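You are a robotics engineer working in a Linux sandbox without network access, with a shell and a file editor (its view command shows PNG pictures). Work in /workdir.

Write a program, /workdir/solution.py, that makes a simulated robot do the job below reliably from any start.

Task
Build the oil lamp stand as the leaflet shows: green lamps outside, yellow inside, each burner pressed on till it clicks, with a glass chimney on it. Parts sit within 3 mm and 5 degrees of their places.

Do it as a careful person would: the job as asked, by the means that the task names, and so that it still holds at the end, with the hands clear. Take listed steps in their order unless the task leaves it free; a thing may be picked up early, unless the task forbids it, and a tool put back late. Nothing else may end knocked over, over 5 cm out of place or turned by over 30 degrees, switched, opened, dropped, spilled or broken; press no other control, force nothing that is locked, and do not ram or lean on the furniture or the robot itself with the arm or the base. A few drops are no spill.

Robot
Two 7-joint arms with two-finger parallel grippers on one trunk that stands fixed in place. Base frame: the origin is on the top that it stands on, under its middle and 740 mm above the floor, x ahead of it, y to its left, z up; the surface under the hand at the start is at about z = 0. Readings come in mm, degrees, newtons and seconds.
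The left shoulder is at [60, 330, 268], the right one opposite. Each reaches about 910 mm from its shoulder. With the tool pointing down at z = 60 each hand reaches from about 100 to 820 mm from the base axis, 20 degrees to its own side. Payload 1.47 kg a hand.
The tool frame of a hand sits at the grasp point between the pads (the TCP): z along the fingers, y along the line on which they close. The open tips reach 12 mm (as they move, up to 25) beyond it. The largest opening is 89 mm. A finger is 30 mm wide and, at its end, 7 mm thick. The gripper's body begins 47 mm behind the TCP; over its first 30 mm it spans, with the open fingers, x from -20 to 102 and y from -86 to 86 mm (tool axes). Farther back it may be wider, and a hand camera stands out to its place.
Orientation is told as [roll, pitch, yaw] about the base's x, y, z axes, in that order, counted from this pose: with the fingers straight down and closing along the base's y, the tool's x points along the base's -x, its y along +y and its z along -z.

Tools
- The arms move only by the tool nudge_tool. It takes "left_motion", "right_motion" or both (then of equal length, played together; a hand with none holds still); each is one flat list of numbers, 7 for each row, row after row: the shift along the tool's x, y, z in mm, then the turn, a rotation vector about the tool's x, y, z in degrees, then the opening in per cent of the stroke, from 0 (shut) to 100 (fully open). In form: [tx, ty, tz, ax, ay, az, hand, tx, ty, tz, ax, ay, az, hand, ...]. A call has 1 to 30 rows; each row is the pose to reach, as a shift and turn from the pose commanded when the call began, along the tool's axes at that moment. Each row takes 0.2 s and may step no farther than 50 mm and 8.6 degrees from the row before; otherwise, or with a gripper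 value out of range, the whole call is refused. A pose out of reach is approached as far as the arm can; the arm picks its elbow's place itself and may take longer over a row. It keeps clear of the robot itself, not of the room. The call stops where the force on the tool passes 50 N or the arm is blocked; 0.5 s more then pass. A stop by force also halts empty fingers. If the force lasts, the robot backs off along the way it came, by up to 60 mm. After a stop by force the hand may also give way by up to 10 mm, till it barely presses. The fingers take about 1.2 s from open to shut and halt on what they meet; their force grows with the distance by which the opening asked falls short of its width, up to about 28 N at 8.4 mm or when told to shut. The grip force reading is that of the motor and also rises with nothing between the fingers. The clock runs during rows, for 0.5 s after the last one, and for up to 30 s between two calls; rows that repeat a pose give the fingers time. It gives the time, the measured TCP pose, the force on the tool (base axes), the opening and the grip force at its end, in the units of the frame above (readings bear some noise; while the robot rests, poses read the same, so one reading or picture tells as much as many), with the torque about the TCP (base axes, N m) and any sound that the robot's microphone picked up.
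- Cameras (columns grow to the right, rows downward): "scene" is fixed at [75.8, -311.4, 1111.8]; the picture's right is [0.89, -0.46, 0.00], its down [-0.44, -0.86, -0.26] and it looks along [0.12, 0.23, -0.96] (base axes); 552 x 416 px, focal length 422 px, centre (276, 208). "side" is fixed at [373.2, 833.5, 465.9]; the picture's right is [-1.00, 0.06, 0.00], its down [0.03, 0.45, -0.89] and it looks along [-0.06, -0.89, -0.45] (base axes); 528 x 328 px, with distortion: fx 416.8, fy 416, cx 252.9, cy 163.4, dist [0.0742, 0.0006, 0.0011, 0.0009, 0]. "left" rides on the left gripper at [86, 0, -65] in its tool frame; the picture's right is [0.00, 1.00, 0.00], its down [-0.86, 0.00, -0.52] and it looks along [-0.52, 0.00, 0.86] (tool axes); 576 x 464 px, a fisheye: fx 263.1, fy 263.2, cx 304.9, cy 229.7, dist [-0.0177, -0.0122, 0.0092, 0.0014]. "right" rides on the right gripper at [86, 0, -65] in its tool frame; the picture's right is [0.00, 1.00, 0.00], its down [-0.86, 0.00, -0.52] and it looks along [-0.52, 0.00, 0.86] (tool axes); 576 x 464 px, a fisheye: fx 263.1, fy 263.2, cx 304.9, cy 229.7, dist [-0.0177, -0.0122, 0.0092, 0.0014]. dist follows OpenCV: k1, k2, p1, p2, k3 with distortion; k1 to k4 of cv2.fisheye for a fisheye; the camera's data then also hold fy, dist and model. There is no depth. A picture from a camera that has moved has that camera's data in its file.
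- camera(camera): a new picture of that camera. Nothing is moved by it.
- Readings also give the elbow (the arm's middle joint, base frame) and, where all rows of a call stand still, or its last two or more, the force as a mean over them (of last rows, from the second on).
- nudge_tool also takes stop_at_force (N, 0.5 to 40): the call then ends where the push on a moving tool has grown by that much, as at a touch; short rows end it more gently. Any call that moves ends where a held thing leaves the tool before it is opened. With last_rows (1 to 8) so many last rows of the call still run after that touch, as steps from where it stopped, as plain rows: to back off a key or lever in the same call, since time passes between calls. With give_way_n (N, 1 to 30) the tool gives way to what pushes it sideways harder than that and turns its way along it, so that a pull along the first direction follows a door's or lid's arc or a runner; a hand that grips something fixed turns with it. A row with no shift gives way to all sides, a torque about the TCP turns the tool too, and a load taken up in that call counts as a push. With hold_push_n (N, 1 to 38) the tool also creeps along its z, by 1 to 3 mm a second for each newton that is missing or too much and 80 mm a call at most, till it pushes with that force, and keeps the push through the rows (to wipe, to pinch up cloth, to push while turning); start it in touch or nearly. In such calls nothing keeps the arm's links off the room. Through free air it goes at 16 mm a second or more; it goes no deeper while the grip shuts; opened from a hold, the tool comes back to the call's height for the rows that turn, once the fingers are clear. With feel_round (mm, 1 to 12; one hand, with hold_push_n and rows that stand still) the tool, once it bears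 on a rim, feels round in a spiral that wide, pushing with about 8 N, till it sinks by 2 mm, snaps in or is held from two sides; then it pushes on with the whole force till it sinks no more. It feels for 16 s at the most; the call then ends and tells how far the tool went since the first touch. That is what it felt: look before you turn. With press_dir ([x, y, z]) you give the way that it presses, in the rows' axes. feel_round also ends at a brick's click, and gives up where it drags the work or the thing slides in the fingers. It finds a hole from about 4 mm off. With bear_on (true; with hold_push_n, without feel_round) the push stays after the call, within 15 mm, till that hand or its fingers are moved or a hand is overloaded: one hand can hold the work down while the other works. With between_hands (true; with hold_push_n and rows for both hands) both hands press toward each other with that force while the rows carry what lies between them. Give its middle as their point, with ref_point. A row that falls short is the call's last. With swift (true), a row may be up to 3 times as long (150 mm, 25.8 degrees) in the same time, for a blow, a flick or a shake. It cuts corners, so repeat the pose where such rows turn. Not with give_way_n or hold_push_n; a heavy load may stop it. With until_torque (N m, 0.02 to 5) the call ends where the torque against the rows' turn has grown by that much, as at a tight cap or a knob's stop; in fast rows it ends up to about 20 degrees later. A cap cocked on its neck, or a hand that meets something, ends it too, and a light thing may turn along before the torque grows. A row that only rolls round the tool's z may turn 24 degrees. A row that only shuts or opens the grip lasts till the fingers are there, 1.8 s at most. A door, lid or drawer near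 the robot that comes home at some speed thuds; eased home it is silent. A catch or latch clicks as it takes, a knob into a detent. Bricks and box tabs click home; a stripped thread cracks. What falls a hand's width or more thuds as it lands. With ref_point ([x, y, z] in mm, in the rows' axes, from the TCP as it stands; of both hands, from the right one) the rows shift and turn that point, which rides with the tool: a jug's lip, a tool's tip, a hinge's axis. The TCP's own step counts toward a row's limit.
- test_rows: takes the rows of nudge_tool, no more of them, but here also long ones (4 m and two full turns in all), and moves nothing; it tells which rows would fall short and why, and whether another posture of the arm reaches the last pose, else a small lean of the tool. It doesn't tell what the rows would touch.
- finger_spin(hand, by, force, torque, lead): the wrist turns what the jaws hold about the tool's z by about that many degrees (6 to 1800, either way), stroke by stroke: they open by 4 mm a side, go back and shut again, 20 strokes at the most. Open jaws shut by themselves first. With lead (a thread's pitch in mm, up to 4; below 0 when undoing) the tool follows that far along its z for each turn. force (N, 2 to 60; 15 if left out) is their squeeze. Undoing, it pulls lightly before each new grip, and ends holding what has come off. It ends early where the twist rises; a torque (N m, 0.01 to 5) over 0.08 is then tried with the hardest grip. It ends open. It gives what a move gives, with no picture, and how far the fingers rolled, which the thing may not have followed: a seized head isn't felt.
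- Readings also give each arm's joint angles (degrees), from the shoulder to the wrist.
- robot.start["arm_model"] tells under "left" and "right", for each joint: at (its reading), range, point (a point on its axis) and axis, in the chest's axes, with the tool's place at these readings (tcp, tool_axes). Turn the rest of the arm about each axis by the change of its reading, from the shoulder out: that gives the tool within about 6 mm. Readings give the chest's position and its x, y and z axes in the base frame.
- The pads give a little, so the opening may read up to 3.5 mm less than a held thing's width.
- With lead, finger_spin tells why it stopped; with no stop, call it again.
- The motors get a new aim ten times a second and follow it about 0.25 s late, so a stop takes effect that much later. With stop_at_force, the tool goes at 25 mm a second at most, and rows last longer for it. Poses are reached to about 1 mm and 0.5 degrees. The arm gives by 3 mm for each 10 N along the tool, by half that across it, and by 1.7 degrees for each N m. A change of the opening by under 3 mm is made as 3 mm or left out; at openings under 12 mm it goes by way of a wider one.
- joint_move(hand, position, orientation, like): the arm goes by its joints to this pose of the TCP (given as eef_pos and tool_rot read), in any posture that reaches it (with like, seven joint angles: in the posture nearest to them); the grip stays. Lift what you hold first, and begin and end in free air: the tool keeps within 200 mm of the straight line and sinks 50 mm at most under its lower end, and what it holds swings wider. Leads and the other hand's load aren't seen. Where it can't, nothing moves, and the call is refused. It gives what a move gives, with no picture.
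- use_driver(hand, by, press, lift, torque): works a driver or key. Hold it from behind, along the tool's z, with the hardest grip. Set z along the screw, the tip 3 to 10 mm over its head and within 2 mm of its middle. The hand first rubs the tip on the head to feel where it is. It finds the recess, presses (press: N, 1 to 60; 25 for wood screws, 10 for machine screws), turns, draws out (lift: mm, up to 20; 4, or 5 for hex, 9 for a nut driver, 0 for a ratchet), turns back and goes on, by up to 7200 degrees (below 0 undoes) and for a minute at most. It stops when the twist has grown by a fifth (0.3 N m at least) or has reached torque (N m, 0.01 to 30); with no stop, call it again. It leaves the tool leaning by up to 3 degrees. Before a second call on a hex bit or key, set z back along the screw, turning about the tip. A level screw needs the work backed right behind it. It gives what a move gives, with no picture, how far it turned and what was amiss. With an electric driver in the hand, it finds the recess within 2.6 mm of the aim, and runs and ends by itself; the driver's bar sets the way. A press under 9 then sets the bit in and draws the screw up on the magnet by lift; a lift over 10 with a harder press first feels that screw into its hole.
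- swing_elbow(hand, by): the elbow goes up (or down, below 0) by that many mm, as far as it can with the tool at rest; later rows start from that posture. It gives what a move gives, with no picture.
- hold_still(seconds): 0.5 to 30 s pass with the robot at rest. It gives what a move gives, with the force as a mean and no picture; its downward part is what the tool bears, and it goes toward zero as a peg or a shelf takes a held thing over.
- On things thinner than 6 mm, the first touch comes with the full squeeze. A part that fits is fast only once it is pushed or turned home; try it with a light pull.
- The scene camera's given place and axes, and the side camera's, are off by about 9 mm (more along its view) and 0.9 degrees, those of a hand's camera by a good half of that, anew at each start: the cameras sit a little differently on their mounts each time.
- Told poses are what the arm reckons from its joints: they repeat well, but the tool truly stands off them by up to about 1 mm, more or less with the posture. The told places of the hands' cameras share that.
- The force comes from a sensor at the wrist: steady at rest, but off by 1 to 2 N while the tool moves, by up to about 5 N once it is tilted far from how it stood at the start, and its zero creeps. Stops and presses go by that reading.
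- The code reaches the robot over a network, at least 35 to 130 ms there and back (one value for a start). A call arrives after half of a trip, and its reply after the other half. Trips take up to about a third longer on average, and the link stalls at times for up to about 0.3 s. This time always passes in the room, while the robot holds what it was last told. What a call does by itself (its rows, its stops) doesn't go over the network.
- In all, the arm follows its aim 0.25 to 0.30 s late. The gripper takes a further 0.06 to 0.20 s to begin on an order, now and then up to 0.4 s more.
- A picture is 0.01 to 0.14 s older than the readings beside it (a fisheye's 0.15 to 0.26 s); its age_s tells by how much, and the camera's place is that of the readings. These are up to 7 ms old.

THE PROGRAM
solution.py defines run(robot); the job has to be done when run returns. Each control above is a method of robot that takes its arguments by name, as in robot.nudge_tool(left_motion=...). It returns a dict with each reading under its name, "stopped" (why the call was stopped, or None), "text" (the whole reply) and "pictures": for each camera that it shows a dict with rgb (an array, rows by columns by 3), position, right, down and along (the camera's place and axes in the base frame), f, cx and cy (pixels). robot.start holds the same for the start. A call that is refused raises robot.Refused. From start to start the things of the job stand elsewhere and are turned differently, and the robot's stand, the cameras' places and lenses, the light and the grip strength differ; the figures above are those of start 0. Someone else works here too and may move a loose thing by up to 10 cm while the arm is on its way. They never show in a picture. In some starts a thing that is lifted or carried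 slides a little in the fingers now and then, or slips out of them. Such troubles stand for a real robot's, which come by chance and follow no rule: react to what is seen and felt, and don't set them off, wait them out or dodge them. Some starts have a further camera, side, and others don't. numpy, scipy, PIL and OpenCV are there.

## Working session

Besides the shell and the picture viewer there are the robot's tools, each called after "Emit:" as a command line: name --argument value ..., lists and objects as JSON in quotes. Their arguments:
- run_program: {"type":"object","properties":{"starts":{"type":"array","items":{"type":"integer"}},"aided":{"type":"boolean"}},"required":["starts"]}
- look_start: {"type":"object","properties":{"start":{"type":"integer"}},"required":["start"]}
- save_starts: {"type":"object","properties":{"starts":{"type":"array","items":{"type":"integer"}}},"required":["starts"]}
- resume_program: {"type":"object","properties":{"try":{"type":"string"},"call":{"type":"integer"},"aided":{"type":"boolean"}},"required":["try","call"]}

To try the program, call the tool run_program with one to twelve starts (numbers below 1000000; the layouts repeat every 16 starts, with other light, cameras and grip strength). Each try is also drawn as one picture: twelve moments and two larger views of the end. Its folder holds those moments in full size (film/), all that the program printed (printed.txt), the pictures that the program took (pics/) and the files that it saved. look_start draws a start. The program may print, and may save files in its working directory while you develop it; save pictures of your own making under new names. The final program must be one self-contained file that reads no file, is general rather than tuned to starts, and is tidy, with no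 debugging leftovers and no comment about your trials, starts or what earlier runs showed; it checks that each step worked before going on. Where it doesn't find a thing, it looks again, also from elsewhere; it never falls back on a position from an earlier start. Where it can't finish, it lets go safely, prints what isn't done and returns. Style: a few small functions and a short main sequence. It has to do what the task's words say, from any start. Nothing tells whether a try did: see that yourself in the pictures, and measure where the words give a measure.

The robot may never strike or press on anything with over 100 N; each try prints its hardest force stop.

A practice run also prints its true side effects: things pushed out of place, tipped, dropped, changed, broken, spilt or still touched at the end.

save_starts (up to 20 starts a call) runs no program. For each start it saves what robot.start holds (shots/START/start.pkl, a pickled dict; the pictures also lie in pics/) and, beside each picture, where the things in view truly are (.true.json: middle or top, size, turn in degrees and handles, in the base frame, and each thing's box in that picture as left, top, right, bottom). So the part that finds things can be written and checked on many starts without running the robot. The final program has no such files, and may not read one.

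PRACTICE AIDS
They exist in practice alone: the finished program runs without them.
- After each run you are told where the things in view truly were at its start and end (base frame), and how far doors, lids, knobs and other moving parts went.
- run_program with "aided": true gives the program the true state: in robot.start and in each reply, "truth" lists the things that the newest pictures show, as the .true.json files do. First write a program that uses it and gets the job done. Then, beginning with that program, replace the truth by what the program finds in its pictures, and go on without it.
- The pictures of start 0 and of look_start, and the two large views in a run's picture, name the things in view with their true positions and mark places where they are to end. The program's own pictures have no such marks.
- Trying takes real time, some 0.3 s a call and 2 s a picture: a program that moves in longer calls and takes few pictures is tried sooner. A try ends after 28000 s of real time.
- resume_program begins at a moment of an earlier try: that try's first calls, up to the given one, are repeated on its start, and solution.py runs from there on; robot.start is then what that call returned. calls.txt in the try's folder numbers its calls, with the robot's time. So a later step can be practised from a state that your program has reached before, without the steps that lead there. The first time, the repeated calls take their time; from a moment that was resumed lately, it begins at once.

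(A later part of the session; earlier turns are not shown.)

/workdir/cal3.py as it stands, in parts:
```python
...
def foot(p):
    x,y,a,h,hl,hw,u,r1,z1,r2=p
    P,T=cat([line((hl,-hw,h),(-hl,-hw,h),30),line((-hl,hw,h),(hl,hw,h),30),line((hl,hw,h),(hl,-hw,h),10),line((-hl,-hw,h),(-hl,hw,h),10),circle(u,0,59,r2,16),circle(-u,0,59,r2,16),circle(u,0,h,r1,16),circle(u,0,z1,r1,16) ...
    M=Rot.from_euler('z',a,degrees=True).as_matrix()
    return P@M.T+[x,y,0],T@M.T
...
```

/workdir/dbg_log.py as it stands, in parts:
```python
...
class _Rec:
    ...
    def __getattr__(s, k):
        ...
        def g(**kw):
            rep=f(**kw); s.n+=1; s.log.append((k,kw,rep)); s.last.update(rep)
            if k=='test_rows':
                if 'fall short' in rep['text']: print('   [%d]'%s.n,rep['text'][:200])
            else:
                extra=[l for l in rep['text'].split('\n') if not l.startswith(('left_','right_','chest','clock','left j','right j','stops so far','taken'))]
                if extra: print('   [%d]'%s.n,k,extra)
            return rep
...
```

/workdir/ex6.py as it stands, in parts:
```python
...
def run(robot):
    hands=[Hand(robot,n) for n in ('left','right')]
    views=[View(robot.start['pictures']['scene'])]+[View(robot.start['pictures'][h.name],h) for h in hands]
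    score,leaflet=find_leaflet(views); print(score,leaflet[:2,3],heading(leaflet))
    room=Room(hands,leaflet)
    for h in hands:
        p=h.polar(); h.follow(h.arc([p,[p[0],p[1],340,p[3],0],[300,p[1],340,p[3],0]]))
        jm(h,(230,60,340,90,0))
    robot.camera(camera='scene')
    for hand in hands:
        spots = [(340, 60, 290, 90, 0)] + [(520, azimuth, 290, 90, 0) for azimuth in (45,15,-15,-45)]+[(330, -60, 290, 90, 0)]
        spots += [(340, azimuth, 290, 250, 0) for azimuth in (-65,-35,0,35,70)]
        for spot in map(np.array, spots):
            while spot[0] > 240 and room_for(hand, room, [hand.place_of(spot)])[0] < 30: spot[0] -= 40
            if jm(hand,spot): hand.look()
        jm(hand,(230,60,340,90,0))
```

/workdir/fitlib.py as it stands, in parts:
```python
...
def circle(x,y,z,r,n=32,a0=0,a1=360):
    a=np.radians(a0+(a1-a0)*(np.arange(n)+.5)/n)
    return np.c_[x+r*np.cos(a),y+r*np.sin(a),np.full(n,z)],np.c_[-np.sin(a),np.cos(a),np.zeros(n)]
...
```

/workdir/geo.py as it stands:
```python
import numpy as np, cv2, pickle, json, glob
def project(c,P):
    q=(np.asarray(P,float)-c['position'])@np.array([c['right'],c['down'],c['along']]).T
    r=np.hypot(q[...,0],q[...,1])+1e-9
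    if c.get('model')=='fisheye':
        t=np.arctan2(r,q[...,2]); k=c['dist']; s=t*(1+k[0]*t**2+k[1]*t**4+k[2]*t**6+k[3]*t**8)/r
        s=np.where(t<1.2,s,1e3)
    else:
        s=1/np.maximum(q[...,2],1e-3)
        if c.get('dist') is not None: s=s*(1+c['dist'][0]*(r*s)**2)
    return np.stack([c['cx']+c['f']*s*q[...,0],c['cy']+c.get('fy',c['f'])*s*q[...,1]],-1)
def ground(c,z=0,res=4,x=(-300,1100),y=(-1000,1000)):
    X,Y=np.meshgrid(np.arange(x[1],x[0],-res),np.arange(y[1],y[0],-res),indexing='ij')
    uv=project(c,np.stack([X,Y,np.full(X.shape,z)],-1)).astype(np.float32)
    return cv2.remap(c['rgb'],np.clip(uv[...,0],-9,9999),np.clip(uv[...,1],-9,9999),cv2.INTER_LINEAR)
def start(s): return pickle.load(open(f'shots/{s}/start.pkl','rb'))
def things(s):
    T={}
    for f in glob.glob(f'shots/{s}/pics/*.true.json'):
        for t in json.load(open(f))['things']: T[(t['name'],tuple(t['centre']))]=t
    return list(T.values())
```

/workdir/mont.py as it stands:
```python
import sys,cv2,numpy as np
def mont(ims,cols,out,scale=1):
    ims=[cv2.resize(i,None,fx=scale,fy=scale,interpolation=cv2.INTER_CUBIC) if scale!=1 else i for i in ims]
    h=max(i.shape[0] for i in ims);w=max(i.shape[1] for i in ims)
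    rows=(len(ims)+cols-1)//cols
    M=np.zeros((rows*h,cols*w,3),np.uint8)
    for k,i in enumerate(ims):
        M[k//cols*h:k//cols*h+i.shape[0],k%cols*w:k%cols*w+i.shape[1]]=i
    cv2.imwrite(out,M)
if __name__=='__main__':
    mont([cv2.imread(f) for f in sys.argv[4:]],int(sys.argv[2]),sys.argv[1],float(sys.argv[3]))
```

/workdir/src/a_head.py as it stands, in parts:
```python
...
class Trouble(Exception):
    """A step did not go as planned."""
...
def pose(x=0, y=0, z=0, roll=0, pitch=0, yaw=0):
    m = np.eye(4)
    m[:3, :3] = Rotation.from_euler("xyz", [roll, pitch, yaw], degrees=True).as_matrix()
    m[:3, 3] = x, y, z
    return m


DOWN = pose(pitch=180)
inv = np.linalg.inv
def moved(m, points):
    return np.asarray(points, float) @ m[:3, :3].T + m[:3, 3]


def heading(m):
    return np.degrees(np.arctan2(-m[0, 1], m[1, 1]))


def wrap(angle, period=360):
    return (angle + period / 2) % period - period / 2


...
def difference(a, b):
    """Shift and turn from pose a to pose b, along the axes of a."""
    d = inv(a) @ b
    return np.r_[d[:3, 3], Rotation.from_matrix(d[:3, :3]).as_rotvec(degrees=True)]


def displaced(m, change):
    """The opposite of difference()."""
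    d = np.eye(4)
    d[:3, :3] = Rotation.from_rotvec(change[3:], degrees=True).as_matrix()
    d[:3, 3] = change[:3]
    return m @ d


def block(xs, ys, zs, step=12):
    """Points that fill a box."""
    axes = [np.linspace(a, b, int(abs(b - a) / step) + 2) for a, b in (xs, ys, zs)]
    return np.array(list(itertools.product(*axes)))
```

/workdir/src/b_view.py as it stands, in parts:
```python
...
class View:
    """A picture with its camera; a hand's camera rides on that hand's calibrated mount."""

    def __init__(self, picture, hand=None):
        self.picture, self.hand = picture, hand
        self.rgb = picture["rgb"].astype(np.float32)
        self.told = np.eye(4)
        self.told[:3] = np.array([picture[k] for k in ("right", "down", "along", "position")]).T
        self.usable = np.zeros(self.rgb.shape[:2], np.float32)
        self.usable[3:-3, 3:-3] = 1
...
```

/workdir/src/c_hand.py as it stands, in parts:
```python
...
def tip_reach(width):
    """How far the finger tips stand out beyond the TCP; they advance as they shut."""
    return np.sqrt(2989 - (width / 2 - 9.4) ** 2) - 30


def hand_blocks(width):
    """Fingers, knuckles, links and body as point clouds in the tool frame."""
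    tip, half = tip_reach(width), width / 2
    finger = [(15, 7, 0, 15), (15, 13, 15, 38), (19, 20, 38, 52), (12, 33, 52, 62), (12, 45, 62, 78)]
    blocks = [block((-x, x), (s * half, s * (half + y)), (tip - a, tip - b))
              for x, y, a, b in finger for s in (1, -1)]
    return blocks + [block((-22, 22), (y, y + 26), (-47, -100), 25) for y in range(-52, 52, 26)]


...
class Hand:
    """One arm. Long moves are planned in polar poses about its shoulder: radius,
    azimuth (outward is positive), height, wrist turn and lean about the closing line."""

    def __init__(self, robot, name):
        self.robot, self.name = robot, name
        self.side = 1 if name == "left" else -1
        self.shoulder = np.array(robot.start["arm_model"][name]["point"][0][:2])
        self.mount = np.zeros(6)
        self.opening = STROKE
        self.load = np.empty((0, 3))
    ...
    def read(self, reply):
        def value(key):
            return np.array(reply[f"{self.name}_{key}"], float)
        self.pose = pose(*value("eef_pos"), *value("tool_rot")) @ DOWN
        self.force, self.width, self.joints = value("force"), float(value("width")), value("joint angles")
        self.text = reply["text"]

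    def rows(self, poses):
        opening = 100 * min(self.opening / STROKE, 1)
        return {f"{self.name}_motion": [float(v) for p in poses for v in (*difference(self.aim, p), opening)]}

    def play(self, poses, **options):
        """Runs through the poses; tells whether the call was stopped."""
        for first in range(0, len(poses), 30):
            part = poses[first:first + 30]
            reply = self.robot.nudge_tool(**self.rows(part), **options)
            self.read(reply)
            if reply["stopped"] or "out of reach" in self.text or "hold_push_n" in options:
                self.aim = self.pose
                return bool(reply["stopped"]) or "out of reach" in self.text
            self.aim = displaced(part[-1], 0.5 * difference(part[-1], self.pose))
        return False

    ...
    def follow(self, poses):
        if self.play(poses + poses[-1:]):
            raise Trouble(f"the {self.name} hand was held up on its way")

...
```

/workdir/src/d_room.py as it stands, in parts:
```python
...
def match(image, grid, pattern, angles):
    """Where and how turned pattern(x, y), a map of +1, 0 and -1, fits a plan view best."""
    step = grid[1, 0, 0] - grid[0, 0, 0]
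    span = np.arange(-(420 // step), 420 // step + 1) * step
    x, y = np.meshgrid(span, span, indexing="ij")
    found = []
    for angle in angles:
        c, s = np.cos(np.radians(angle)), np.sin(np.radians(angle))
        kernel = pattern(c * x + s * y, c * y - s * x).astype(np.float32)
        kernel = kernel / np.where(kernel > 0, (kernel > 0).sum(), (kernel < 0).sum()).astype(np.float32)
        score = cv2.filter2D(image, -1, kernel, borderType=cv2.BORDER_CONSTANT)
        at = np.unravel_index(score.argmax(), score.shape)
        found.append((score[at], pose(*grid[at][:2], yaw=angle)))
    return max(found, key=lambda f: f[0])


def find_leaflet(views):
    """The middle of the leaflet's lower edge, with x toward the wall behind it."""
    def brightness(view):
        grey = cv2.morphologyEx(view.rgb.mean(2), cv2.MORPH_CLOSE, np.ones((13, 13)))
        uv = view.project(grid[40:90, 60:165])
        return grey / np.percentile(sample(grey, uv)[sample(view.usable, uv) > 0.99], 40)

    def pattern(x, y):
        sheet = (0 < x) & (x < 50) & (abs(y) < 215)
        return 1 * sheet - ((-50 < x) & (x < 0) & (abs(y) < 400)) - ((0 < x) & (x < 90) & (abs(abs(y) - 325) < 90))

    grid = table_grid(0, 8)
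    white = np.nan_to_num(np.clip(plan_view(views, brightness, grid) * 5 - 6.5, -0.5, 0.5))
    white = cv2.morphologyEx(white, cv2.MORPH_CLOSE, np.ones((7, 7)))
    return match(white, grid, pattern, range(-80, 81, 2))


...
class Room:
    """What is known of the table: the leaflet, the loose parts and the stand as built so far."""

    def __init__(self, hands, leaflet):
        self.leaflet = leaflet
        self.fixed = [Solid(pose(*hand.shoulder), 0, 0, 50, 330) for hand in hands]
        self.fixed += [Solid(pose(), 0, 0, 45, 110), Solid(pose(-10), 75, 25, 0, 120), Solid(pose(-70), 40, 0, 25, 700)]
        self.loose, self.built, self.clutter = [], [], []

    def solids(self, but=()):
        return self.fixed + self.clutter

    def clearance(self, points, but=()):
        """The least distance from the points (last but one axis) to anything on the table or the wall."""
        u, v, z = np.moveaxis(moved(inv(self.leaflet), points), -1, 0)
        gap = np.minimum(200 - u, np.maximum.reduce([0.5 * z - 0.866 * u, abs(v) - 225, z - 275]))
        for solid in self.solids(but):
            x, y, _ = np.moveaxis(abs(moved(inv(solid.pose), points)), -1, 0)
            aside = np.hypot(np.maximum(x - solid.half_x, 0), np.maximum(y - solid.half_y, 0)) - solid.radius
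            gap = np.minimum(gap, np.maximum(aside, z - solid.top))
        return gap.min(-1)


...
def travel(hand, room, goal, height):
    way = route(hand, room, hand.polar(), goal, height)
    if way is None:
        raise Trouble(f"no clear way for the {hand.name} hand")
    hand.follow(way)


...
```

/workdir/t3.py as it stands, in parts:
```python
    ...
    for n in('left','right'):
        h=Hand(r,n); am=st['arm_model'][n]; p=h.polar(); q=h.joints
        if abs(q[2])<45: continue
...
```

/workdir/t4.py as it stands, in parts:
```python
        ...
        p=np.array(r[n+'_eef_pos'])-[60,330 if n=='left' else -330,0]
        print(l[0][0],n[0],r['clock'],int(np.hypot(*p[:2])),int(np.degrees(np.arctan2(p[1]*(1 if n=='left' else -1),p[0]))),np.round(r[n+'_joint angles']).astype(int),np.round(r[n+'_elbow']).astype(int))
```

View /workdir/v/a.png

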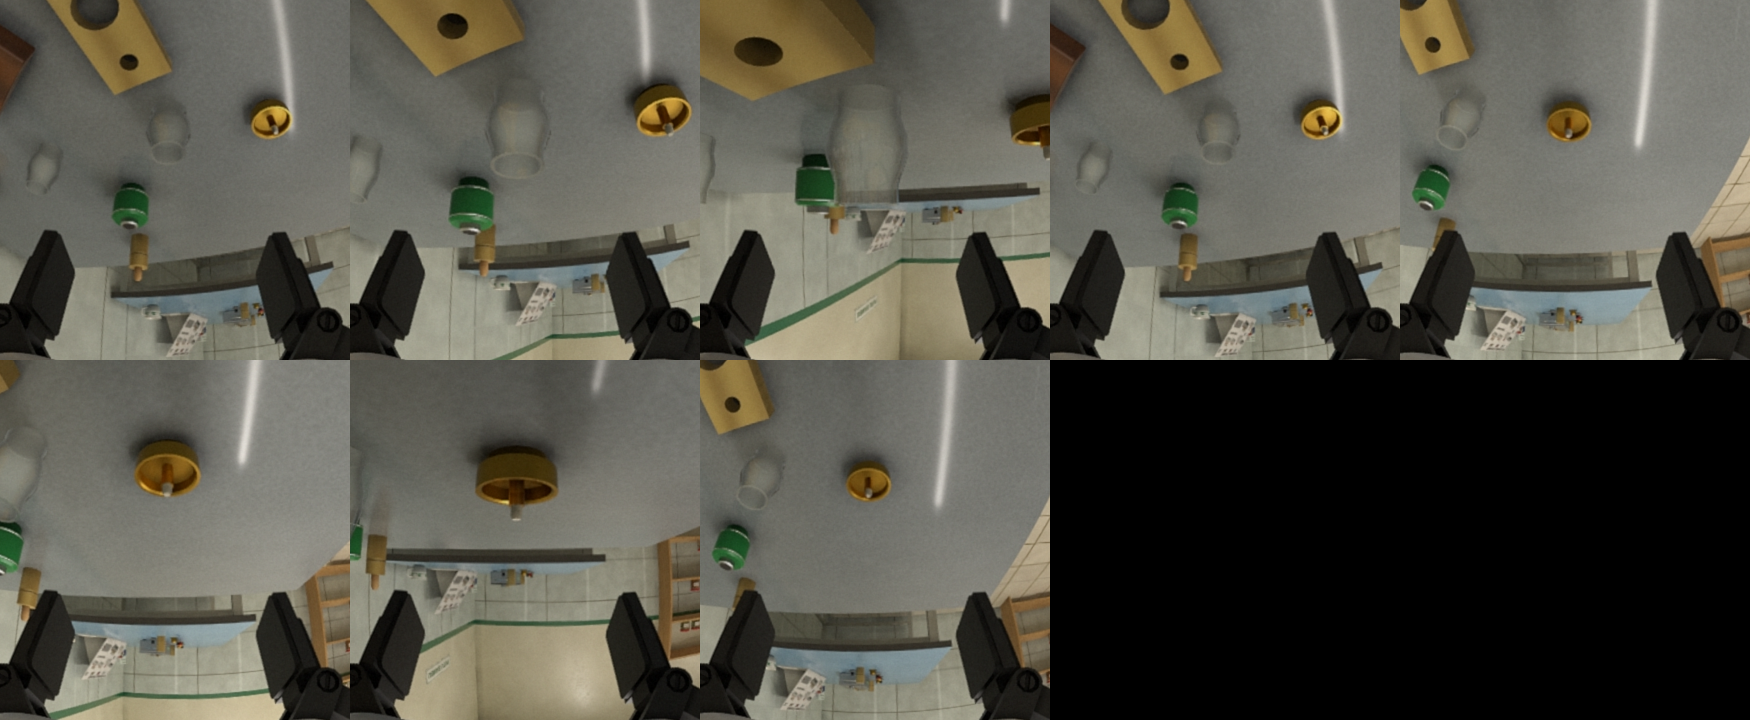

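```bash
cd /workdir && mkdir -p old && cp -r src old/src1 && rm src/[b-d]_*.py && cat > src/b_parts.py <<'E'
# ---------------------------------------------------------------- the parts

PEGS, HOLES = (-172, 172), (-117, -39, 39, 117)
FOOT_TOP = 27


def ring(x, z, radius):
    """Points on a level circle, each with its tangent."""
    a = np.linspace(0, 2 * np.pi, int(10 + 1.3 * radius), endpoint=False)
    c, s, zero = np.cos(a), np.sin(a), 0 * a
    return np.c_[x + radius * c, radius * s, z + zero, -s, c, zero]


def segment(a, b, step):
    """Points on a straight edge, each with its tangent."""
    way = np.subtract(b, a)
    count = int(np.linalg.norm(way) / step) + 1
    return np.c_[a + np.outer(np.arange(count) + 0.5, way) / count, np.tile(way / np.linalg.norm(way), (count, 1))]


def turned(profile, rings=()):
    """The outline of a turned shape, given by (radius, height) corners, as a function of the eye's place."""
    creases = [ring(0, z, radius) for radius, z in [*profile, *rings] if radius > 0]
    section = np.zeros((1000, 400), np.uint8)
    corners = np.array([(-2, profile[0][1]), *profile, (-2, profile[-1][1])]) + (0, 5)
    section = cv2.erode(cv2.fillPoly(section, [np.int32(10 * corners)], 1), np.ones((7, 7)))

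    def outline(eye):
        edges = list(creases)
        for (r1, z1), (r2, z2) in zip(profile, profile[1:]):
            grazing = (r1 + (r2 - r1) / max(z2 - z1, 1) * (eye[2] - z1)) / np.hypot(*eye[:2])
            if z2 - z1 > 2 and abs(grazing) < 1:
                for a in np.arctan2(eye[1], eye[0]) + np.arccos(grazing) * np.array([1, -1]):
                    c, s = np.cos(a), np.sin(a)
                    edges.append(segment((r1 * c, r1 * s, z1), (r2 * c, r2 * s, z2), 3))
        edges = np.concatenate(edges)
        rays = edges[:, None, :3] + unit(eye - edges[:, None, :3]) * np.arange(1, 70, 1.5)[:, None]
        inside = sample(section, 10 * np.stack([np.hypot(rays[..., 0], rays[..., 1]), rays[..., 2] + 5], -1))
        return edges[~inside.any(1)]
    return outline


def board(half_x, half_y, top, eye):
    """The top edges of a board, and the bottom edges that face the eye."""
    corners = np.array([(1, 1), (-1, 1), (-1, -1), (1, -1), (1, 1)]) * (half_x, half_y)
    return [segment((*a, z), (*b, z), 12) for a, b in zip(corners, corners[1:]) for z in (top, 0)
            if z or (eye[:2] - a) @ (a + b) > 0]


def rail_outline(eye):
    holes = [ring(x, 16, 18.75) for x in HOLES] + [ring(x, 16, 7.4) for x in PEGS]
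    return np.concatenate(board(195, 28, 16, eye) + holes)


def foot_outline(eye):
    pegs = [PEG_OUTLINE(eye - (x, 0, 0)) + (x, 0, 0, 0, 0, 0) for x in PEGS]
    return np.concatenate(board(205, 50, FOOT_TOP, eye) + pegs)


PEG_OUTLINE = turned([(9.5, FOOT_TOP), (9.5, 54), (7.5, 59)])
POST_SHAPE = [(17, 0), (17, 62), (7, 62), (7, 82), (4.3, 87)]
TANK_SHAPE = [(18, 0), (18, 14), (24, 14), (24, 46), (20, 50), (11.3, 50), (11.3, 56.5), (10, 58)]
BURNER_SHAPE = [(16, 0), (16, 8), (21.6, 8), (21.6, 19), (18.3, 19), (18.3, 11), (4, 11), (4, 26), (2.8, 26), (2.8, 33)]
CHIMNEY_SHAPE = [(16, 0), (16, 10), (20.3, 22), (20.3, 31), (15.5, 47), (15.5, 56)]

# rim: (radius, height) of the most telling circle; tips: how high the finger tips stay above the
# part's underside; depth: how far it sinks onto its seat; push: the force that sends it home.
Kind = namedtuple("Kind", "name outline length width height rim tips depth push")
FOOT = Kind("foot", foot_outline, 410, 100, FOOT_TOP, None, None, None, None)
RAIL = Kind("rail", rail_outline, 390, 56, 16, None, 2.5, 25, 12)
POST = Kind("post", turned(POST_SHAPE, [(17.4, 40)]), 0, 34, 87, (17, 62), 28, 32, 12)
TANK = Kind("tank", turned(TANK_SHAPE), 0, 48, 58, (23, 47), 21, 14, 10)
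BURNER = Kind("burner", turned(BURNER_SHAPE), 0, 43, 33, (20, 19), 5, 8, 36)
CHIMNEY = Kind("chimney", turned(CHIMNEY_SHAPE, [(14, 56)]), 0, 40.5, 56, (15, 56), 12.5, 8, 8)

# An upright box with rounded corners, from the table up to its top.
Solid = namedtuple("Solid", "pose half_x half_y radius top")


class Thing:
    """A part; its pose is that of the middle of its underside."""

    def __init__(self, kind, place, colour=None):
        self.kind, self.pose, self.colour = kind, place, colour

    def solids(self):
        kind, flat = self.kind, pose(*self.pose[:2, 3], yaw=heading(self.pose))
        top = self.pose[2, 3] + kind.height
        if not kind.length:
            return [Solid(flat, 0, 0, kind.width / 2, top)]
        pegs = [Solid(flat @ pose(x), 0, 0, 10, top + POST.depth) for x in PEGS if kind is FOOT]
        return [Solid(flat, kind.length / 2, kind.width / 2, 0, top)] + pegs

    def blocks(self):
        """Point clouds whose hulls cover the part, in its own frame."""
        kind = self.kind
        if kind.length:
            ends = np.linspace(-kind.length / 2, kind.length / 2, 9)
            return [block(xs, (-kind.width / 2, kind.width / 2), (0, kind.height), 60) for xs in zip(ends, ends[1:])]
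        return [np.concatenate([kind.outline(np.array([x, 0, 200.0]))[::2, :3] for x in (-200, 200)])]


E
cat >> src/a_head.py <<'E'
def unit(vectors):
    return vectors / (np.linalg.norm(vectors, axis=-1, keepdims=True) + 1e-9)


def sample(image, uv, how=cv2.INTER_LINEAR):
    """The image's values at a two-dimensional array of (column, row) places."""
    uv = np.clip(uv, -9, 9999).astype(np.float32)
    return cv2.remap(image, uv[..., 0], uv[..., 1], how)


E
cat > src/c_view.py <<'E'
# ---------------------------------------------------------------- pictures

def edge_field(rgb, floor):
    """The edge direction at each pixel as a doubled-angle vector; short where the edge is under the floor."""
    gx, gy = (cv2.Sobel(rgb, -1, dx, 1 - dx, scale=1 / 8) for dx in (1, 0))
    energy = (gx * gx + gy * gy).sum(2)
    return np.dstack([(gx * gx - gy * gy).sum(2), (2 * gx * gy).sum(2)]) / (energy + floor)[..., None]


def doubled(directions):
    x, y = np.moveaxis(directions, -1, 0)
    return np.stack([x * x - y * y, 2 * x * y], -1)


class View:
    """A picture with its camera; a hand's camera rides on that hand's calibrated mount."""

    def __init__(self, picture, hand=None):
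        self.picture, self.hand = picture, hand
        self.rgb = picture["rgb"].astype(np.float32)
        self.told = np.eye(4)
        self.told[:3] = np.array([picture[k] for k in ("right", "down", "along", "position")]).T
        self.usable = np.zeros(self.rgb.shape[:2], np.float32)
        self.usable[3:-3, 3:-3] = 1
        if hand:
            self.tool = self.told @ inv(CAMERA)
            self.tool[:3, 3] = hand.pose[:3, 3]
            self.told = self.tool @ CAMERA
            rows, columns = np.indices(self.usable.shape)
            self.usable *= np.hypot(columns - picture["cx"], rows - picture["cy"]) < 1.05 * picture["f"]
            self.hide(self.tool, hand_blocks(hand.width), 4 if hand.mount.any() else 20)
        self.smooth = cv2.GaussianBlur(self.rgb, None, 0.7)
        slope = sum(cv2.Sobel(self.smooth, -1, dx, 1 - dx, scale=1 / 8) ** 2 for dx in (1, 0)).sum(2)
        self.noise = np.percentile(slope[self.usable > 0], 30) + 0.05
        self.edges = edge_field(self.smooth, 8 * self.noise)

    def hide(self, place, blocks, margin=4):
        """Leaves out the part of the picture that these point clouds cover."""
        covered = np.zeros(self.usable.shape, np.uint8)
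        for points in blocks:
            cv2.fillConvexPoly(covered, cv2.convexHull(self.project(moved(place, points)).astype(np.int32)), 1)
        self.usable = self.usable * (cv2.dilate(covered, np.ones((2 * margin + 1,) * 2)) == 0)

    def camera(self):
        return displaced(self.told, self.hand.mount) if self.hand else self.told

    def pixels(self, points):
        """Where points, given in the camera's frame, lie in the picture."""
        p = self.picture
        x, y, z = np.moveaxis(points, -1, 0)
        if p.get("model") == "fisheye":
            off = np.hypot(x, y) + 1e-9
            angle = np.arctan2(off, z)
            scale = angle * np.polyval([*p["dist"][::-1], 1], np.minimum(angle, 1.3) ** 2) / off
        else:
            scale = 1 / np.maximum(z, 1)
        return np.stack([p["cx"] + p["f"] * scale * x, p["cy"] + p.get("fy", p["f"]) * scale * y], -1)

    def project(self, points):
        return self.pixels(moved(inv(self.camera()), points))

    def sees(self, uv):
        return sample(self.usable, uv) > 0.99


class Sighting:
    """A thing's outline laid over a view, and slid by up to so many pixels to where it fits best."""

    def __init__(self, thing, view, slide=0):
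        self.thing, self.view = thing, view
        edges = thing.kind.outline(moved(inv(thing.pose), view.camera()[:3, 3]))
        uv = view.project(moved(thing.pose, edges[:, :3]))
        along = unit(view.project(moved(thing.pose, edges[:, :3] + 0.1 * edges[:, 3:])) - uv)
        seen = view.sees(uv[None])[0]
        self.points, self.uv, self.normals = edges[seen, :3], uv[seen], along[seen, ::-1] * (1, -1)
        self.share, self.score = seen.mean(), 0
        if seen.any():
            shifts = np.array(list(itertools.product(range(-slide, slide + 1), repeat=2)))
            scores = (sample(view.edges, self.uv + shifts[:, None]) * doubled(self.normals)).sum(2).mean(1)
            self.uv, self.score = self.uv + shifts[scores.argmax()], scores.max()

    def snap(self, reach):
        """Moves each point across the outline onto the edge that the picture shows there."""
        steps = np.arange(-reach - 1, reach + 1.1, 0.5)
        across = self.uv[:, None] + steps[:, None] * self.normals[:, None]
        along = self.normals[:, None, ::-1] * (1, -1)
        colours = sum(sample(self.view.rgb, across + k * along, cv2.INTER_CUBIC) for k in (-1.5, -0.5, 0.5, 1.5)) / 4
        slope = np.linalg.norm(colours[:, 2:] - colours[:, :-2], axis=2)
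        a, b, c = slope[:, :-2], slope[:, 1:-1], slope[:, 2:]
        merit = b * (b >= np.maximum(a, c)) / (1 + (steps[2:-2] / reach) ** 2)
        best = np.arange(len(b)), merit.argmax(1)
        between = 0.25 * (a - c)[best] / np.minimum((a - 2 * b + c)[best], -1e-6)
        self.uv = self.uv + (steps[2:-2][best[1]] + between)[:, None] * self.normals
        self.weights = merit[best] ** 2 / (merit[best] ** 2 + 30 * self.view.noise)

    def misses(self, change):
        """The outline's distances from its edges, once the thing and the camera are displaced."""
        to_camera = inv(displaced(self.view.camera(), change[6:])) @ displaced(self.thing.pose, change[:6])
        return ((self.view.pixels(moved(to_camera, self.points)) - self.uv) * self.normals).sum(1)


def fit(things, views, spread, slide, hands=()):
    """Moves the things, and the camera mounts of these hands, till outlines and pictures agree.
    spread: how far the things may be expected to be off, along and about their own axes."""
    unknowns = [*things, *hands]
    stiffness = 1 / np.maximum([*spread] * len(things) + [5, 5, 5, 0.6, 0.6, 0.6] * len(hands), 1e-3) ** 2
    total = np.concatenate([np.zeros(6 * len(things))] + [hand.mount for hand in hands])
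    for reach in (3, 2.5, 2, 1.5, 1.5):
        terms = []
        for thing, view in itertools.product(things, views):
            sighting = Sighting(thing, view, slide if reach == 3 else 0)
            if sighting.share > 0.3 and sighting.score > 0.1:
                sighting.snap(reach)
                misses = sighting.misses(np.zeros(12))
                slopes = np.zeros((len(misses), len(total)))
                for offset, owner in ((0, thing), (6, view.hand)):
                    for k in range(6 * (owner in unknowns)):
                        nudged = sighting.misses(0.01 * np.eye(12)[offset + k])
                        slopes[:, 6 * unknowns.index(owner) + k] = (nudged - misses) / 0.01
                terms.append((misses, slopes, sighting.weights))
        if not terms:
            return
        misses, slopes, weights = map(np.concatenate, zip(*terms))
        step = np.zeros(len(total))
        for tolerance in np.geomspace(10, reach / 4, 8):
            weighted = slopes.T * weights / (1 + ((misses + slopes @ step) / tolerance) ** 2)
            step = -np.linalg.solve(weighted @ slopes + np.diag(stiffness), weighted @ misses + stiffness * total)
        total += step
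        for thing, change in zip(things, step.reshape(-1, 6)):
            thing.pose = displaced(thing.pose, change)
        for hand, mount in zip(hands, total.reshape(-1, 6)[len(things):]):
            hand.mount = mount.copy()


def likeness(thing, views, slide=0):
    """How well the thing's outline agrees with the pictures, from 0 to 1; near views count most."""
    sightings = [Sighting(thing, view, slide) for view in views]
    weights = [(s.share > 0.4) * s.share / np.sum((s.view.told - thing.pose)[:3, 3] ** 2) for s in sightings]
    return np.dot(weights, [s.score for s in sightings]) / (sum(weights) + 1e-12)


E
cat > src/d_hand.py <<'E'
# ---------------------------------------------------------------- the hands

STROKE = 88.8
CAMERA = pose(86.3, 0, -64.7) @ pose(pitch=-31.1) @ pose(yaw=90)


def tip_reach(width):
    """How far the finger tips stand out beyond the TCP; they advance as they shut."""
    return np.sqrt(2989 - (width / 2 - 9.4) ** 2) - 30


def hand_blocks(width):
    """Fingers, knuckles, links and body as point clouds in the tool frame."""
    tip, half = tip_reach(width), width / 2
    finger = [(15, 7, 0, 15), (15, 13, 15, 38), (19, 20, 38, 52), (12, 33, 52, 62), (12, 45, 62, 78)]
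    blocks = [block((-x, x), (s * half, s * (half + y)), (tip - a, tip - b))
              for x, y, a, b in finger for s in (1, -1)]
    return blocks + [block((-22, 22), (y, y + 26), (-47, -100), 25) for y in range(-52, 52, 26)]


def hand_points(width):
    camera = block((70, 110), (-16, 16), (-56, -95), 20)
    wrist = block((-42, 42), (-55, 55), (-90, -260), 60)
    return np.concatenate(hand_blocks(width) + [camera, wrist])


class Hand:
    """One arm. Long moves are planned in polar poses about its shoulder: radius,
    azimuth (outward is positive), height, wrist turn and lean about the closing line."""

    def __init__(self, robot, name):
        self.robot, self.name = robot, name
        self.side = 1 if name == "left" else -1
        self.shoulder = np.array([*robot.start["arm_model"][name]["point"][0][:2], robot.start["chest position"][2]])
        self.mount = np.zeros(6)
        self.opening = STROKE
        self.held, self.grip = None, None
        self.read(robot.start)
        self.aim = self.pose

    def read(self, reply):
        def value(key):
            return np.array(reply[f"{self.name}_{key}"], float)
        self.pose = pose(*value("eef_pos"), *value("tool_rot")) @ DOWN
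        self.force, self.width, self.joints = value("force"), float(value("width")), value("joint angles")
        self.text = reply["text"]
        return bool(reply["stopped"]) or "out of reach" in self.text

    def rows(self, poses):
        opening = 100 * min(self.opening / STROKE, 1)
        return {f"{self.name}_motion": [float(v) for p in poses for v in (*difference(self.aim, p), opening)]}

    def play(self, poses, **options):
        """Runs through the poses; tells whether the call was stopped."""
        for first in range(0, len(poses), 30):
            part = poses[first:first + 30]
            stopped = self.read(self.robot.nudge_tool(**self.rows(part), **options))
            if stopped or "hold_push_n" in options:
                self.aim = self.pose
                return stopped
            self.aim = displaced(part[-1], 0.5 * difference(part[-1], self.pose))
        return False

    def line(self, goal, step=30):
        change = difference(self.aim, goal)
        count = int(max(np.linalg.norm(change[:3]) / step, np.linalg.norm(change[3:]) / 7)) + 1
        return [displaced(self.aim, change * (k + 1) / count) for k in range(count)]

    def follow(self, poses):
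        if self.play(poses + poses[-1:]):
            raise Trouble(f"the {self.name} hand was held up on its way")

    def glide(self, goal, step=30):
        self.follow(self.line(goal, step))

    def swing(self, polar):
        """Goes by the joints to a polar pose, with the elbow up."""
        radius, azimuth, _, turn, lean = polar
        goal = self.place_of(polar)
        like = [-azimuth, (radius - 480) / 5, 0, 205 - radius / 4.8, 0, 80, turn - 180]
        stopped = self.read(self.robot.joint_move(
            hand=self.name, position=goal[:3, 3].tolist(), orientation=[0, float(lean), float(heading(goal))],
            like=[float(angle) for angle in like]))
        self.aim = self.pose
        if stopped:
            raise Trouble(f"the {self.name} hand was held up on its way")

    def jaws(self, opening):
        self.opening = opening
        self.play([self.aim])

    def reaches(self, poses):
        return "fall short" not in self.robot.test_rows(**self.rows(poses))["text"]

    def wrist(self, tool):
        """Where the forearm meets the wrist, with the tool at this pose."""
        axis = tool[:3, 2]
        top = tool[:3, 3] - 247 * axis
        inward = (self.shoulder - top) * (1, 1, 0)
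        return top + 76 * unit(inward - (inward @ axis) * axis)

    def spans(self, tool):
        """Whether the pose is neither too far from the shoulder nor too near to it."""
        wrist = self.wrist(tool) - self.shoulder
        return np.hypot(*wrist[:2]) > 108 and np.linalg.norm(wrist) < 640

    def place_of(self, polar):
        radius, azimuth, z, turn, lean = polar
        a = np.radians(azimuth)
        x, y = self.shoulder[:2] + radius * np.array([np.cos(a), self.side * np.sin(a)])
        return pose(x, y, z, 0, lean, self.side * (azimuth + turn)) @ DOWN

    def polar_of(self, tool, near=170):
        x, y = tool[:2, 3] - self.shoulder[:2]
        azimuth = np.degrees(np.arctan2(self.side * y, x))
        turn = near + wrap(self.side * heading(tool) - azimuth - near)
        lean = np.degrees(np.arcsin(tool[2, 0]))
        return np.array([np.hypot(x, y), azimuth, tool[2, 3], turn, lean])

    def polar(self):
        return self.polar_of(self.aim, near=self.joints[6] + 180)

    def arc(self, a, b):
        """The poses on the way between two polar poses."""
        d = b - a
        length = np.linalg.norm([d[0], d[2], np.radians(d[1]) * max(a[0], b[0])])
        count = int(max(length / 35, np.hypot(d[1] + d[3], d[4]) / 7.5)) + 1
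        return [self.place_of(a + d * (k + 1) / count) for k in range(count)]

    def look(self):
        self.read(self.robot.hold_still(seconds=0.5))
        return View(self.robot.camera(camera=self.name)["pictures"][self.name], self)


E
cat > src/e_room.py <<'E'
# ---------------------------------------------------------------- the room

class Room:
    """What is known of the table: the leaflet, the loose parts and the stand as built so far."""

    def __init__(self, hands, leaflet):
        self.hands, self.leaflet = hands, leaflet
        self.fixed = [Solid(pose(*hand.shoulder[:2]), 0, 0, 50, 330) for hand in hands]
        self.fixed += [Solid(pose(), 0, 0, 45, 110), Solid(pose(-10), 75, 25, 0, 120), Solid(pose(-70), 40, 0, 25, 700)]
        self.foot, self.loose, self.built, self.clutter = None, [], [], []

    def solids(self, but=()):
        things = [thing for thing in [self.foot, *self.loose, *self.built] if thing and thing not in but]
        return self.fixed + self.clutter + [solid for thing in things for solid in thing.solids()]

    def clearance(self, points, but=()):
        """The distance of each point from the nearest thing on the table, or from the wall."""
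        u, v, z = np.moveaxis(moved(inv(self.leaflet), points), -1, 0)
        gap = np.minimum(200 - u, np.maximum.reduce([0.5 * z - 0.866 * u, abs(v) - 225, z - 275]))
        for solid in self.solids(but):
            gap = np.minimum(gap, np.maximum(aside(solid, points), z - solid.top))
        return gap


def aside(solid, points):
    """The horizontal distance of points from a solid."""
    x, y, _ = np.moveaxis(abs(moved(inv(solid.pose), points)), -1, 0)
    return np.hypot(np.maximum(x - solid.half_x, 0), np.maximum(y - solid.half_y, 0)) - solid.radius


def room_for(hand, room, poses, opening=None, load=None, but=()):
    """The clearance of the hand, its wrist and its load at each of the poses."""
    points = hand_points(hand.width if opening is None else opening)
    if load is not None:
        points = np.concatenate([points, load])
    wrists = np.array([hand.wrist(p) for p in poses])
    return np.minimum(room.clearance(np.array([moved(p, points) for p in poses]), but).min(1),
                      room.clearance(wrists - (0, 0, 60), but))


def route(hand, room, goal):
    """The polar stops of a clear way to the goal: up, round and down again."""
    start = hand.polar()
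    load = moved(hand.grip, np.concatenate(hand.held.blocks())) if hand.held else None
    ways = []
    for rise, widest in itertools.product((0, 70, 140), (700, 560, 400, 260)):
        height = min(max(start[2], goal[2]) + rise, 400)
        stops = [start] + [np.array([np.clip(q[0], 230, widest), q[1], height, *q[3:]]) for q in (start, goal)] + [goal]
        if all(hand.spans(hand.place_of(q)) for q in stops[1:3]):
            gaps = room_for(hand, room, [p for a, b in zip(stops, stops[1:]) for p in hand.arc(a, b)], load=load)
            if gaps.min() >= min(25, gaps[0] - 1, gaps[-1] - 1):
                return stops
            ways.append((gaps.min(), stops))
    gap, stops = max(ways, key=lambda way: way[0], default=(0, None))
    if gap < 8:
        raise Trouble(f"no clear way for the {hand.name} hand")
    return stops


def travel(hand, room, goal):
    start, up, over, goal = route(hand, room, np.array(goal, float))
    if np.linalg.norm(up - start) > 3:
        hand.follow(hand.arc(start, up))
    legs = int(abs(over[1] - up[1]) / 55) + 1
    for k in range(legs):
        hand.swing(up + (over - up) * (k + 1) / legs)
    if np.linalg.norm(goal - over) > 3:
        hand.follow(hand.arc(over, goal))


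def park(hand, room):
    """Draws the hand back beside its shoulder, out of the other hand's way."""
    spots = [np.array([230, azimuth, 340, 90, 0]) for azimuth in (60, 90, 30)]
    spot = max(spots, key=lambda q: min(room_for(hand, room, [hand.place_of(q)])[0], 50))
    if np.linalg.norm(hand.polar() - spot) > 15:
        travel(hand, room, spot)


E
cat > src/f_survey.py <<'E'
# ---------------------------------------------------------------- finding things

def table_grid(z, step):
    x, y = np.meshgrid(np.arange(-200, 1000, step), np.arange(-900, 900, step), indexing="ij")
    return np.stack([x, y, np.full(x.shape, z)], -1).astype(float)


def plan_views(views, measure, grid):
    """What each view shows of a measure at the grid's points; NaN where it doesn't see them."""
    places = [view.project(grid) for view in views]
    return np.array([np.where(view.sees(uv), sample(measure(view), uv), np.nan) for view, uv in zip(views, places)])


def vote(views, test, grid):
    """The share of the views in which each grid point passes a test on its colour."""
    votes = plan_views(views, lambda view: test(*tint(view)).astype(np.float32), grid)
    return (np.nansum(votes, 0) / (np.isfinite(votes).sum(0) + 0.3)).astype(np.float32)


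def tint(view):
    """How much redder than green, and how much greener than blue, each pixel is than the table."""
    uv = view.project(table_grid(0, 20)[15:36, 15:78])
    logs = np.log(view.smooth + 5)
    table = sample(logs, uv)[view.sees(uv)]
    red, green, blue = np.moveaxis(logs - (np.median(table, 0) if len(table) > 50 else 0), -1, 0)
    return red - green, green - blue


def match(image, grid, pattern, angles):
    """Where and how turned pattern(x, y), a map of +1, 0 and -1, fits a plan view best."""
    step = grid[1, 0, 0] - grid[0, 0, 0]
    span = np.arange(-(420 // step), 420 // step + 1) * step
    x, y = np.meshgrid(span, span, indexing="ij")
    found = []
    for angle in angles:
        c, s = np.cos(np.radians(angle)), np.sin(np.radians(angle))
        kernel = pattern(c * x + s * y, c * y - s * x).astype(np.float32)
        kernel = kernel / np.where(kernel > 0, (kernel > 0).sum(), (kernel < 0).sum()).astype(np.float32)
        score = cv2.filter2D(image, -1, kernel, borderType=cv2.BORDER_CONSTANT)
        at = np.unravel_index(score.argmax(), score.shape)
        found.append((score[at], pose(*grid[at][:2], yaw=angle)))
    return max(found, key=lambda f: f[0])[1]


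def find_leaflet(views):
    """The middle of the leaflet's lower edge, with x toward the wall behind it."""
    def brightness(view):
        grey = cv2.morphologyEx(view.rgb.mean(2), cv2.MORPH_CLOSE, np.ones((13, 13)))
        uv = view.project(grid[40:90, 60:165])
        return grey / np.percentile(sample(grey, uv)[view.sees(uv)], 40)

    def pattern(x, y):
        sheet = (0 < x) & (x < 50) & (abs(y) < 215)
        return 1 * sheet - ((-50 < x) & (x < 0) & (abs(y) < 400)) - ((0 < x) & (x < 90) & (abs(abs(y) - 325) < 90))

    grid = table_grid(0, 8)
    white = np.nan_to_num(np.clip(np.fmin.reduce(plan_views(views, brightness, grid)) * 5 - 6.5, -0.5, 0.5))
    return match(cv2.morphologyEx(white, cv2.MORPH_CLOSE, np.ones((7, 7))), grid, pattern, range(-80, 81, 2))


def find_board(kind, views, test):
    def pattern(x, y):
        beyond = np.maximum(abs(x) - kind.length / 2, abs(y) - kind.width / 2)
        return 1 * (beyond < 0) - ((0 < beyond) & (beyond < 30))

    grid = table_grid(kind.height * 0.7, 4)
    return Thing(kind, match(vote(views, test, grid), grid, pattern, range(0, 180, 2)))


def rim_spots(kind, views, room):
    """The places where the views agree on a circle like this kind's rim, best first."""
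    radius, height = kind.rim
    grid = table_grid(height, 2)
    offsets = 2 * np.moveaxis(np.mgrid[-14:15, -14:15], 0, -1)
    band = np.exp(-(np.linalg.norm(offsets, axis=2) - radius) ** 2 / 4)
    kernel = (doubled(unit(offsets[..., ::-1])) * band[..., None] / band.sum()).astype(np.float32)
    field, weight = 0, 0.3
    for view in views:
        near = np.float32(400 ** 2 / np.sum((grid - view.told[:3, 3]) ** 2, -1))
        uv = view.project(grid)
        seen = cv2.erode(np.float32(view.sees(uv)), None) * near ** 2
        field, weight = field + edge_field(sample(view.smooth, uv), 15 * view.noise) * seen[..., None], weight + seen
    score = sum(cv2.filter2D(field[..., k] / weight, -1, kernel[..., k]) for k in (0, 1))
    peaks = (score == ndimage.maximum_filter(score, 11)) & (score > 0.1)
    spots = grid[peaks][np.argsort(-score[peaks])] * (1, 1, 0)
    return [pose(*spot) for spot in spots[room.clearance(spots + (0, 0, 10)) > 10][:24]]


E
cat > off.py <<'E'
import pickle,glob,sys,time,json
import geo
from mont import mont
exec(''.join(open(f).read() for f in sorted(glob.glob('src/*.py'))))
np.set_printoptions(suppress=True,linewidth=170)
class Rb: pass
def load(run):
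    L=pickle.load(open(glob.glob(f'runs/{run}*/log.pkl')[0],'rb')); r=Rb(); r.start=L[0][2]
    H={n:Hand(r,n) for n in('left','right')}; V=[]
    for i,l in enumerate(L):
        if 'left_eef_pos' in l[2]:
            for h in H.values(): h.read(l[2])
        if l[0]=='camera' and l[1]['camera'] in H:
            n=l[1]['camera']; v=View(l[2]['pictures'][n],H[n]); v.i=i; V.append(v)
    return L,list(H.values()),V
def draw(thing,view,scale=3,pad=12):
    s=Sighting(thing,view); uv=s.uv
    lo=np.clip(uv.min(0)-pad,0,[575,463]).astype(int); hi=np.clip(uv.max(0)+pad,0,[575,463]).astype(int)
    im=cv2.resize(view.picture['rgb'][lo[1]:hi[1],lo[0]:hi[0],::-1],None,fx=scale,fy=scale,interpolation=cv2.INTER_CUBIC)
    for p in (uv-lo+.5)*scale-.5: cv2.circle(im,tuple(np.round(p*16).astype(int)),12,(0,0,255),-1,cv2.LINE_AA,4)
    return im
NAMES={'stand foot':'foot','bamboo rail':'rail','bamboo post':'post','lamp tank':'tank','wick burner':'burner','lamp chimney':'chimney'}
E
cat > t7.py <<'E'
from off import *
L,H,V=load(sys.argv[1]); s=int(sys.argv[2]); T=geo.things(s%16)
t=time.time()
rail=find_board(RAIL,V,lambda rg,gb:(gb>0.3)&(rg<0.35)&(rg>0)); foot=find_board(FOOT,V,lambda rg,gb:(rg>0.3)&(gb>0.1))
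def show(x): print(x.kind.name,x.pose[:3,3].round(2),heading(x.pose).round(2),likeness(x,V).round(2),[(t['centre'],t['yaw']) for t in T if NAMES[t['name']]==x.kind.name])
show(rail);show(foot);print(time.time()-t)
for slide in (12,4):
    fit([rail],V,(10,10,0,0,0,3),slide,H); show(rail); print([h.mount.round(2) for h in H],time.time()-t)
fit([foot],V,(10,10,0,0,0,3),8); show(foot)
room=Room(H,find_leaflet(V)); print(room.leaflet[:2,3],heading(room.leaflet)); room.foot=foot; room.loose=[rail]
for k in (POST,TANK,BURNER,CHIMNEY):
    sp=rim_spots(k,V,room); out=[]
    for p in sp:
        d,n=min((np.hypot(*(p[:2,3]-t['centre'][:2])),NAMES[t['name']]) for t in T)
        out.append(f"{n[:2] if d<20 else '-'}{d:.0f}:{likeness(Thing(k,p),V,1):.2f}" if d<20 else f"-:{likeness(Thing(k,p),V,1):.2f}")
    print(k.name,' '.join(out),round(time.time()-t,1))
vs=sorted(V,key=lambda v:-Sighting(foot,v).share/np.linalg.norm((v.told-foot.pose)[:3,3]))[:2]
mont([draw(foot,v,3) for v in vs],1,'v/a.png')
E
python3 t7.py 007 16
```

```text
rail [280.  28.   0.] 88.0 0.45 [([277.0, 26.0, 8.0], -91.0)]
foot [448. -92.   0.] 112.0 0.36 [([448.0, -87.0, 30.0], -68.0)]
1.3235905170440674
rail [277.36  25.63   0.  ] 88.6 0.95 [([277.0, 26.0, 8.0], -91.0)]
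[array([ 5.17,  0.54,  4.01, -0.26,  0.03, -0.43]), array([ 0.61,  2.92,  3.11, -0.42,  0.32, -0.27])] 1.5374536514282227
rail [277.36  25.63   0.  ] 88.6 0.95 [([277.0, 26.0, 8.0], -91.0)]
[array([ 5.17,  0.54,  4.01, -0.26,  0.03, -0.43]), array([ 0.61,  2.92,  3.11, -0.42,  0.32, -0.27])] 1.7023200988769531
foot [448.28 -87.13  -0.  ] 111.87 0.73 [([448.0, -87.0, 30.0], -68.0)]
[600. -60.] -0.0
post ta4:0.37 po1:0.65 po1:0.65 bu7:0.27 ta10:0.28 ta7:0.24 ta10:0.23 -:0.02 bu15:0.14 -:0.10 ch3:0.22 -:0.09 -:0.02 -:0.02 -:0.15 -:0.16 -:0.03 ch3:0.17 -:0.01 -:0.11 -:0.05 -:0.01 -:0.08 -:0.09 3.7
tank ta1:0.81 ta1:0.74 ta1:0.68 ta1:0.67 bu9:0.30 bu10:0.25 -:0.23 ch5:0.18 -:0.13 -:0.12 -:0.10 -:0.13 -:0.13 ch6:0.19 -:0.10 -:0.16 -:0.15 -:0.13 -:0.12 -:0.14 -:0.07 -:0.10 -:0.14 -:0.16 5.4
burner bu1:0.69 bu1:0.66 bu0:0.67 bu0:0.65 ta9:0.29 ch3:0.14 ta8:0.23 ch4:0.18 ch1:0.15 ta4:0.24 ta5:0.22 -:0.12 -:0.13 -:0.14 po5:0.18 -:0.15 -:0.16 -:0.12 ch5:0.15 -:0.12 -:0.13 -:0.13 -:0.12 -:0.10 7.1
chimney ta1:0.52 ta3:0.42 ta5:0.39 ta3:0.39 ch1:0.36 ch1:0.43 bu9:0.37 ch1:0.39 po1:0.34 po3:0.29 -:0.18 -:0.12 bu15:0.25 -:0.11 -:0.17 -:0.10 -:0.06 ch1:0.33 -:0.07 -:0.07 -:0.11 -:0.10 -:0.13 -:0.17 8.8
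```

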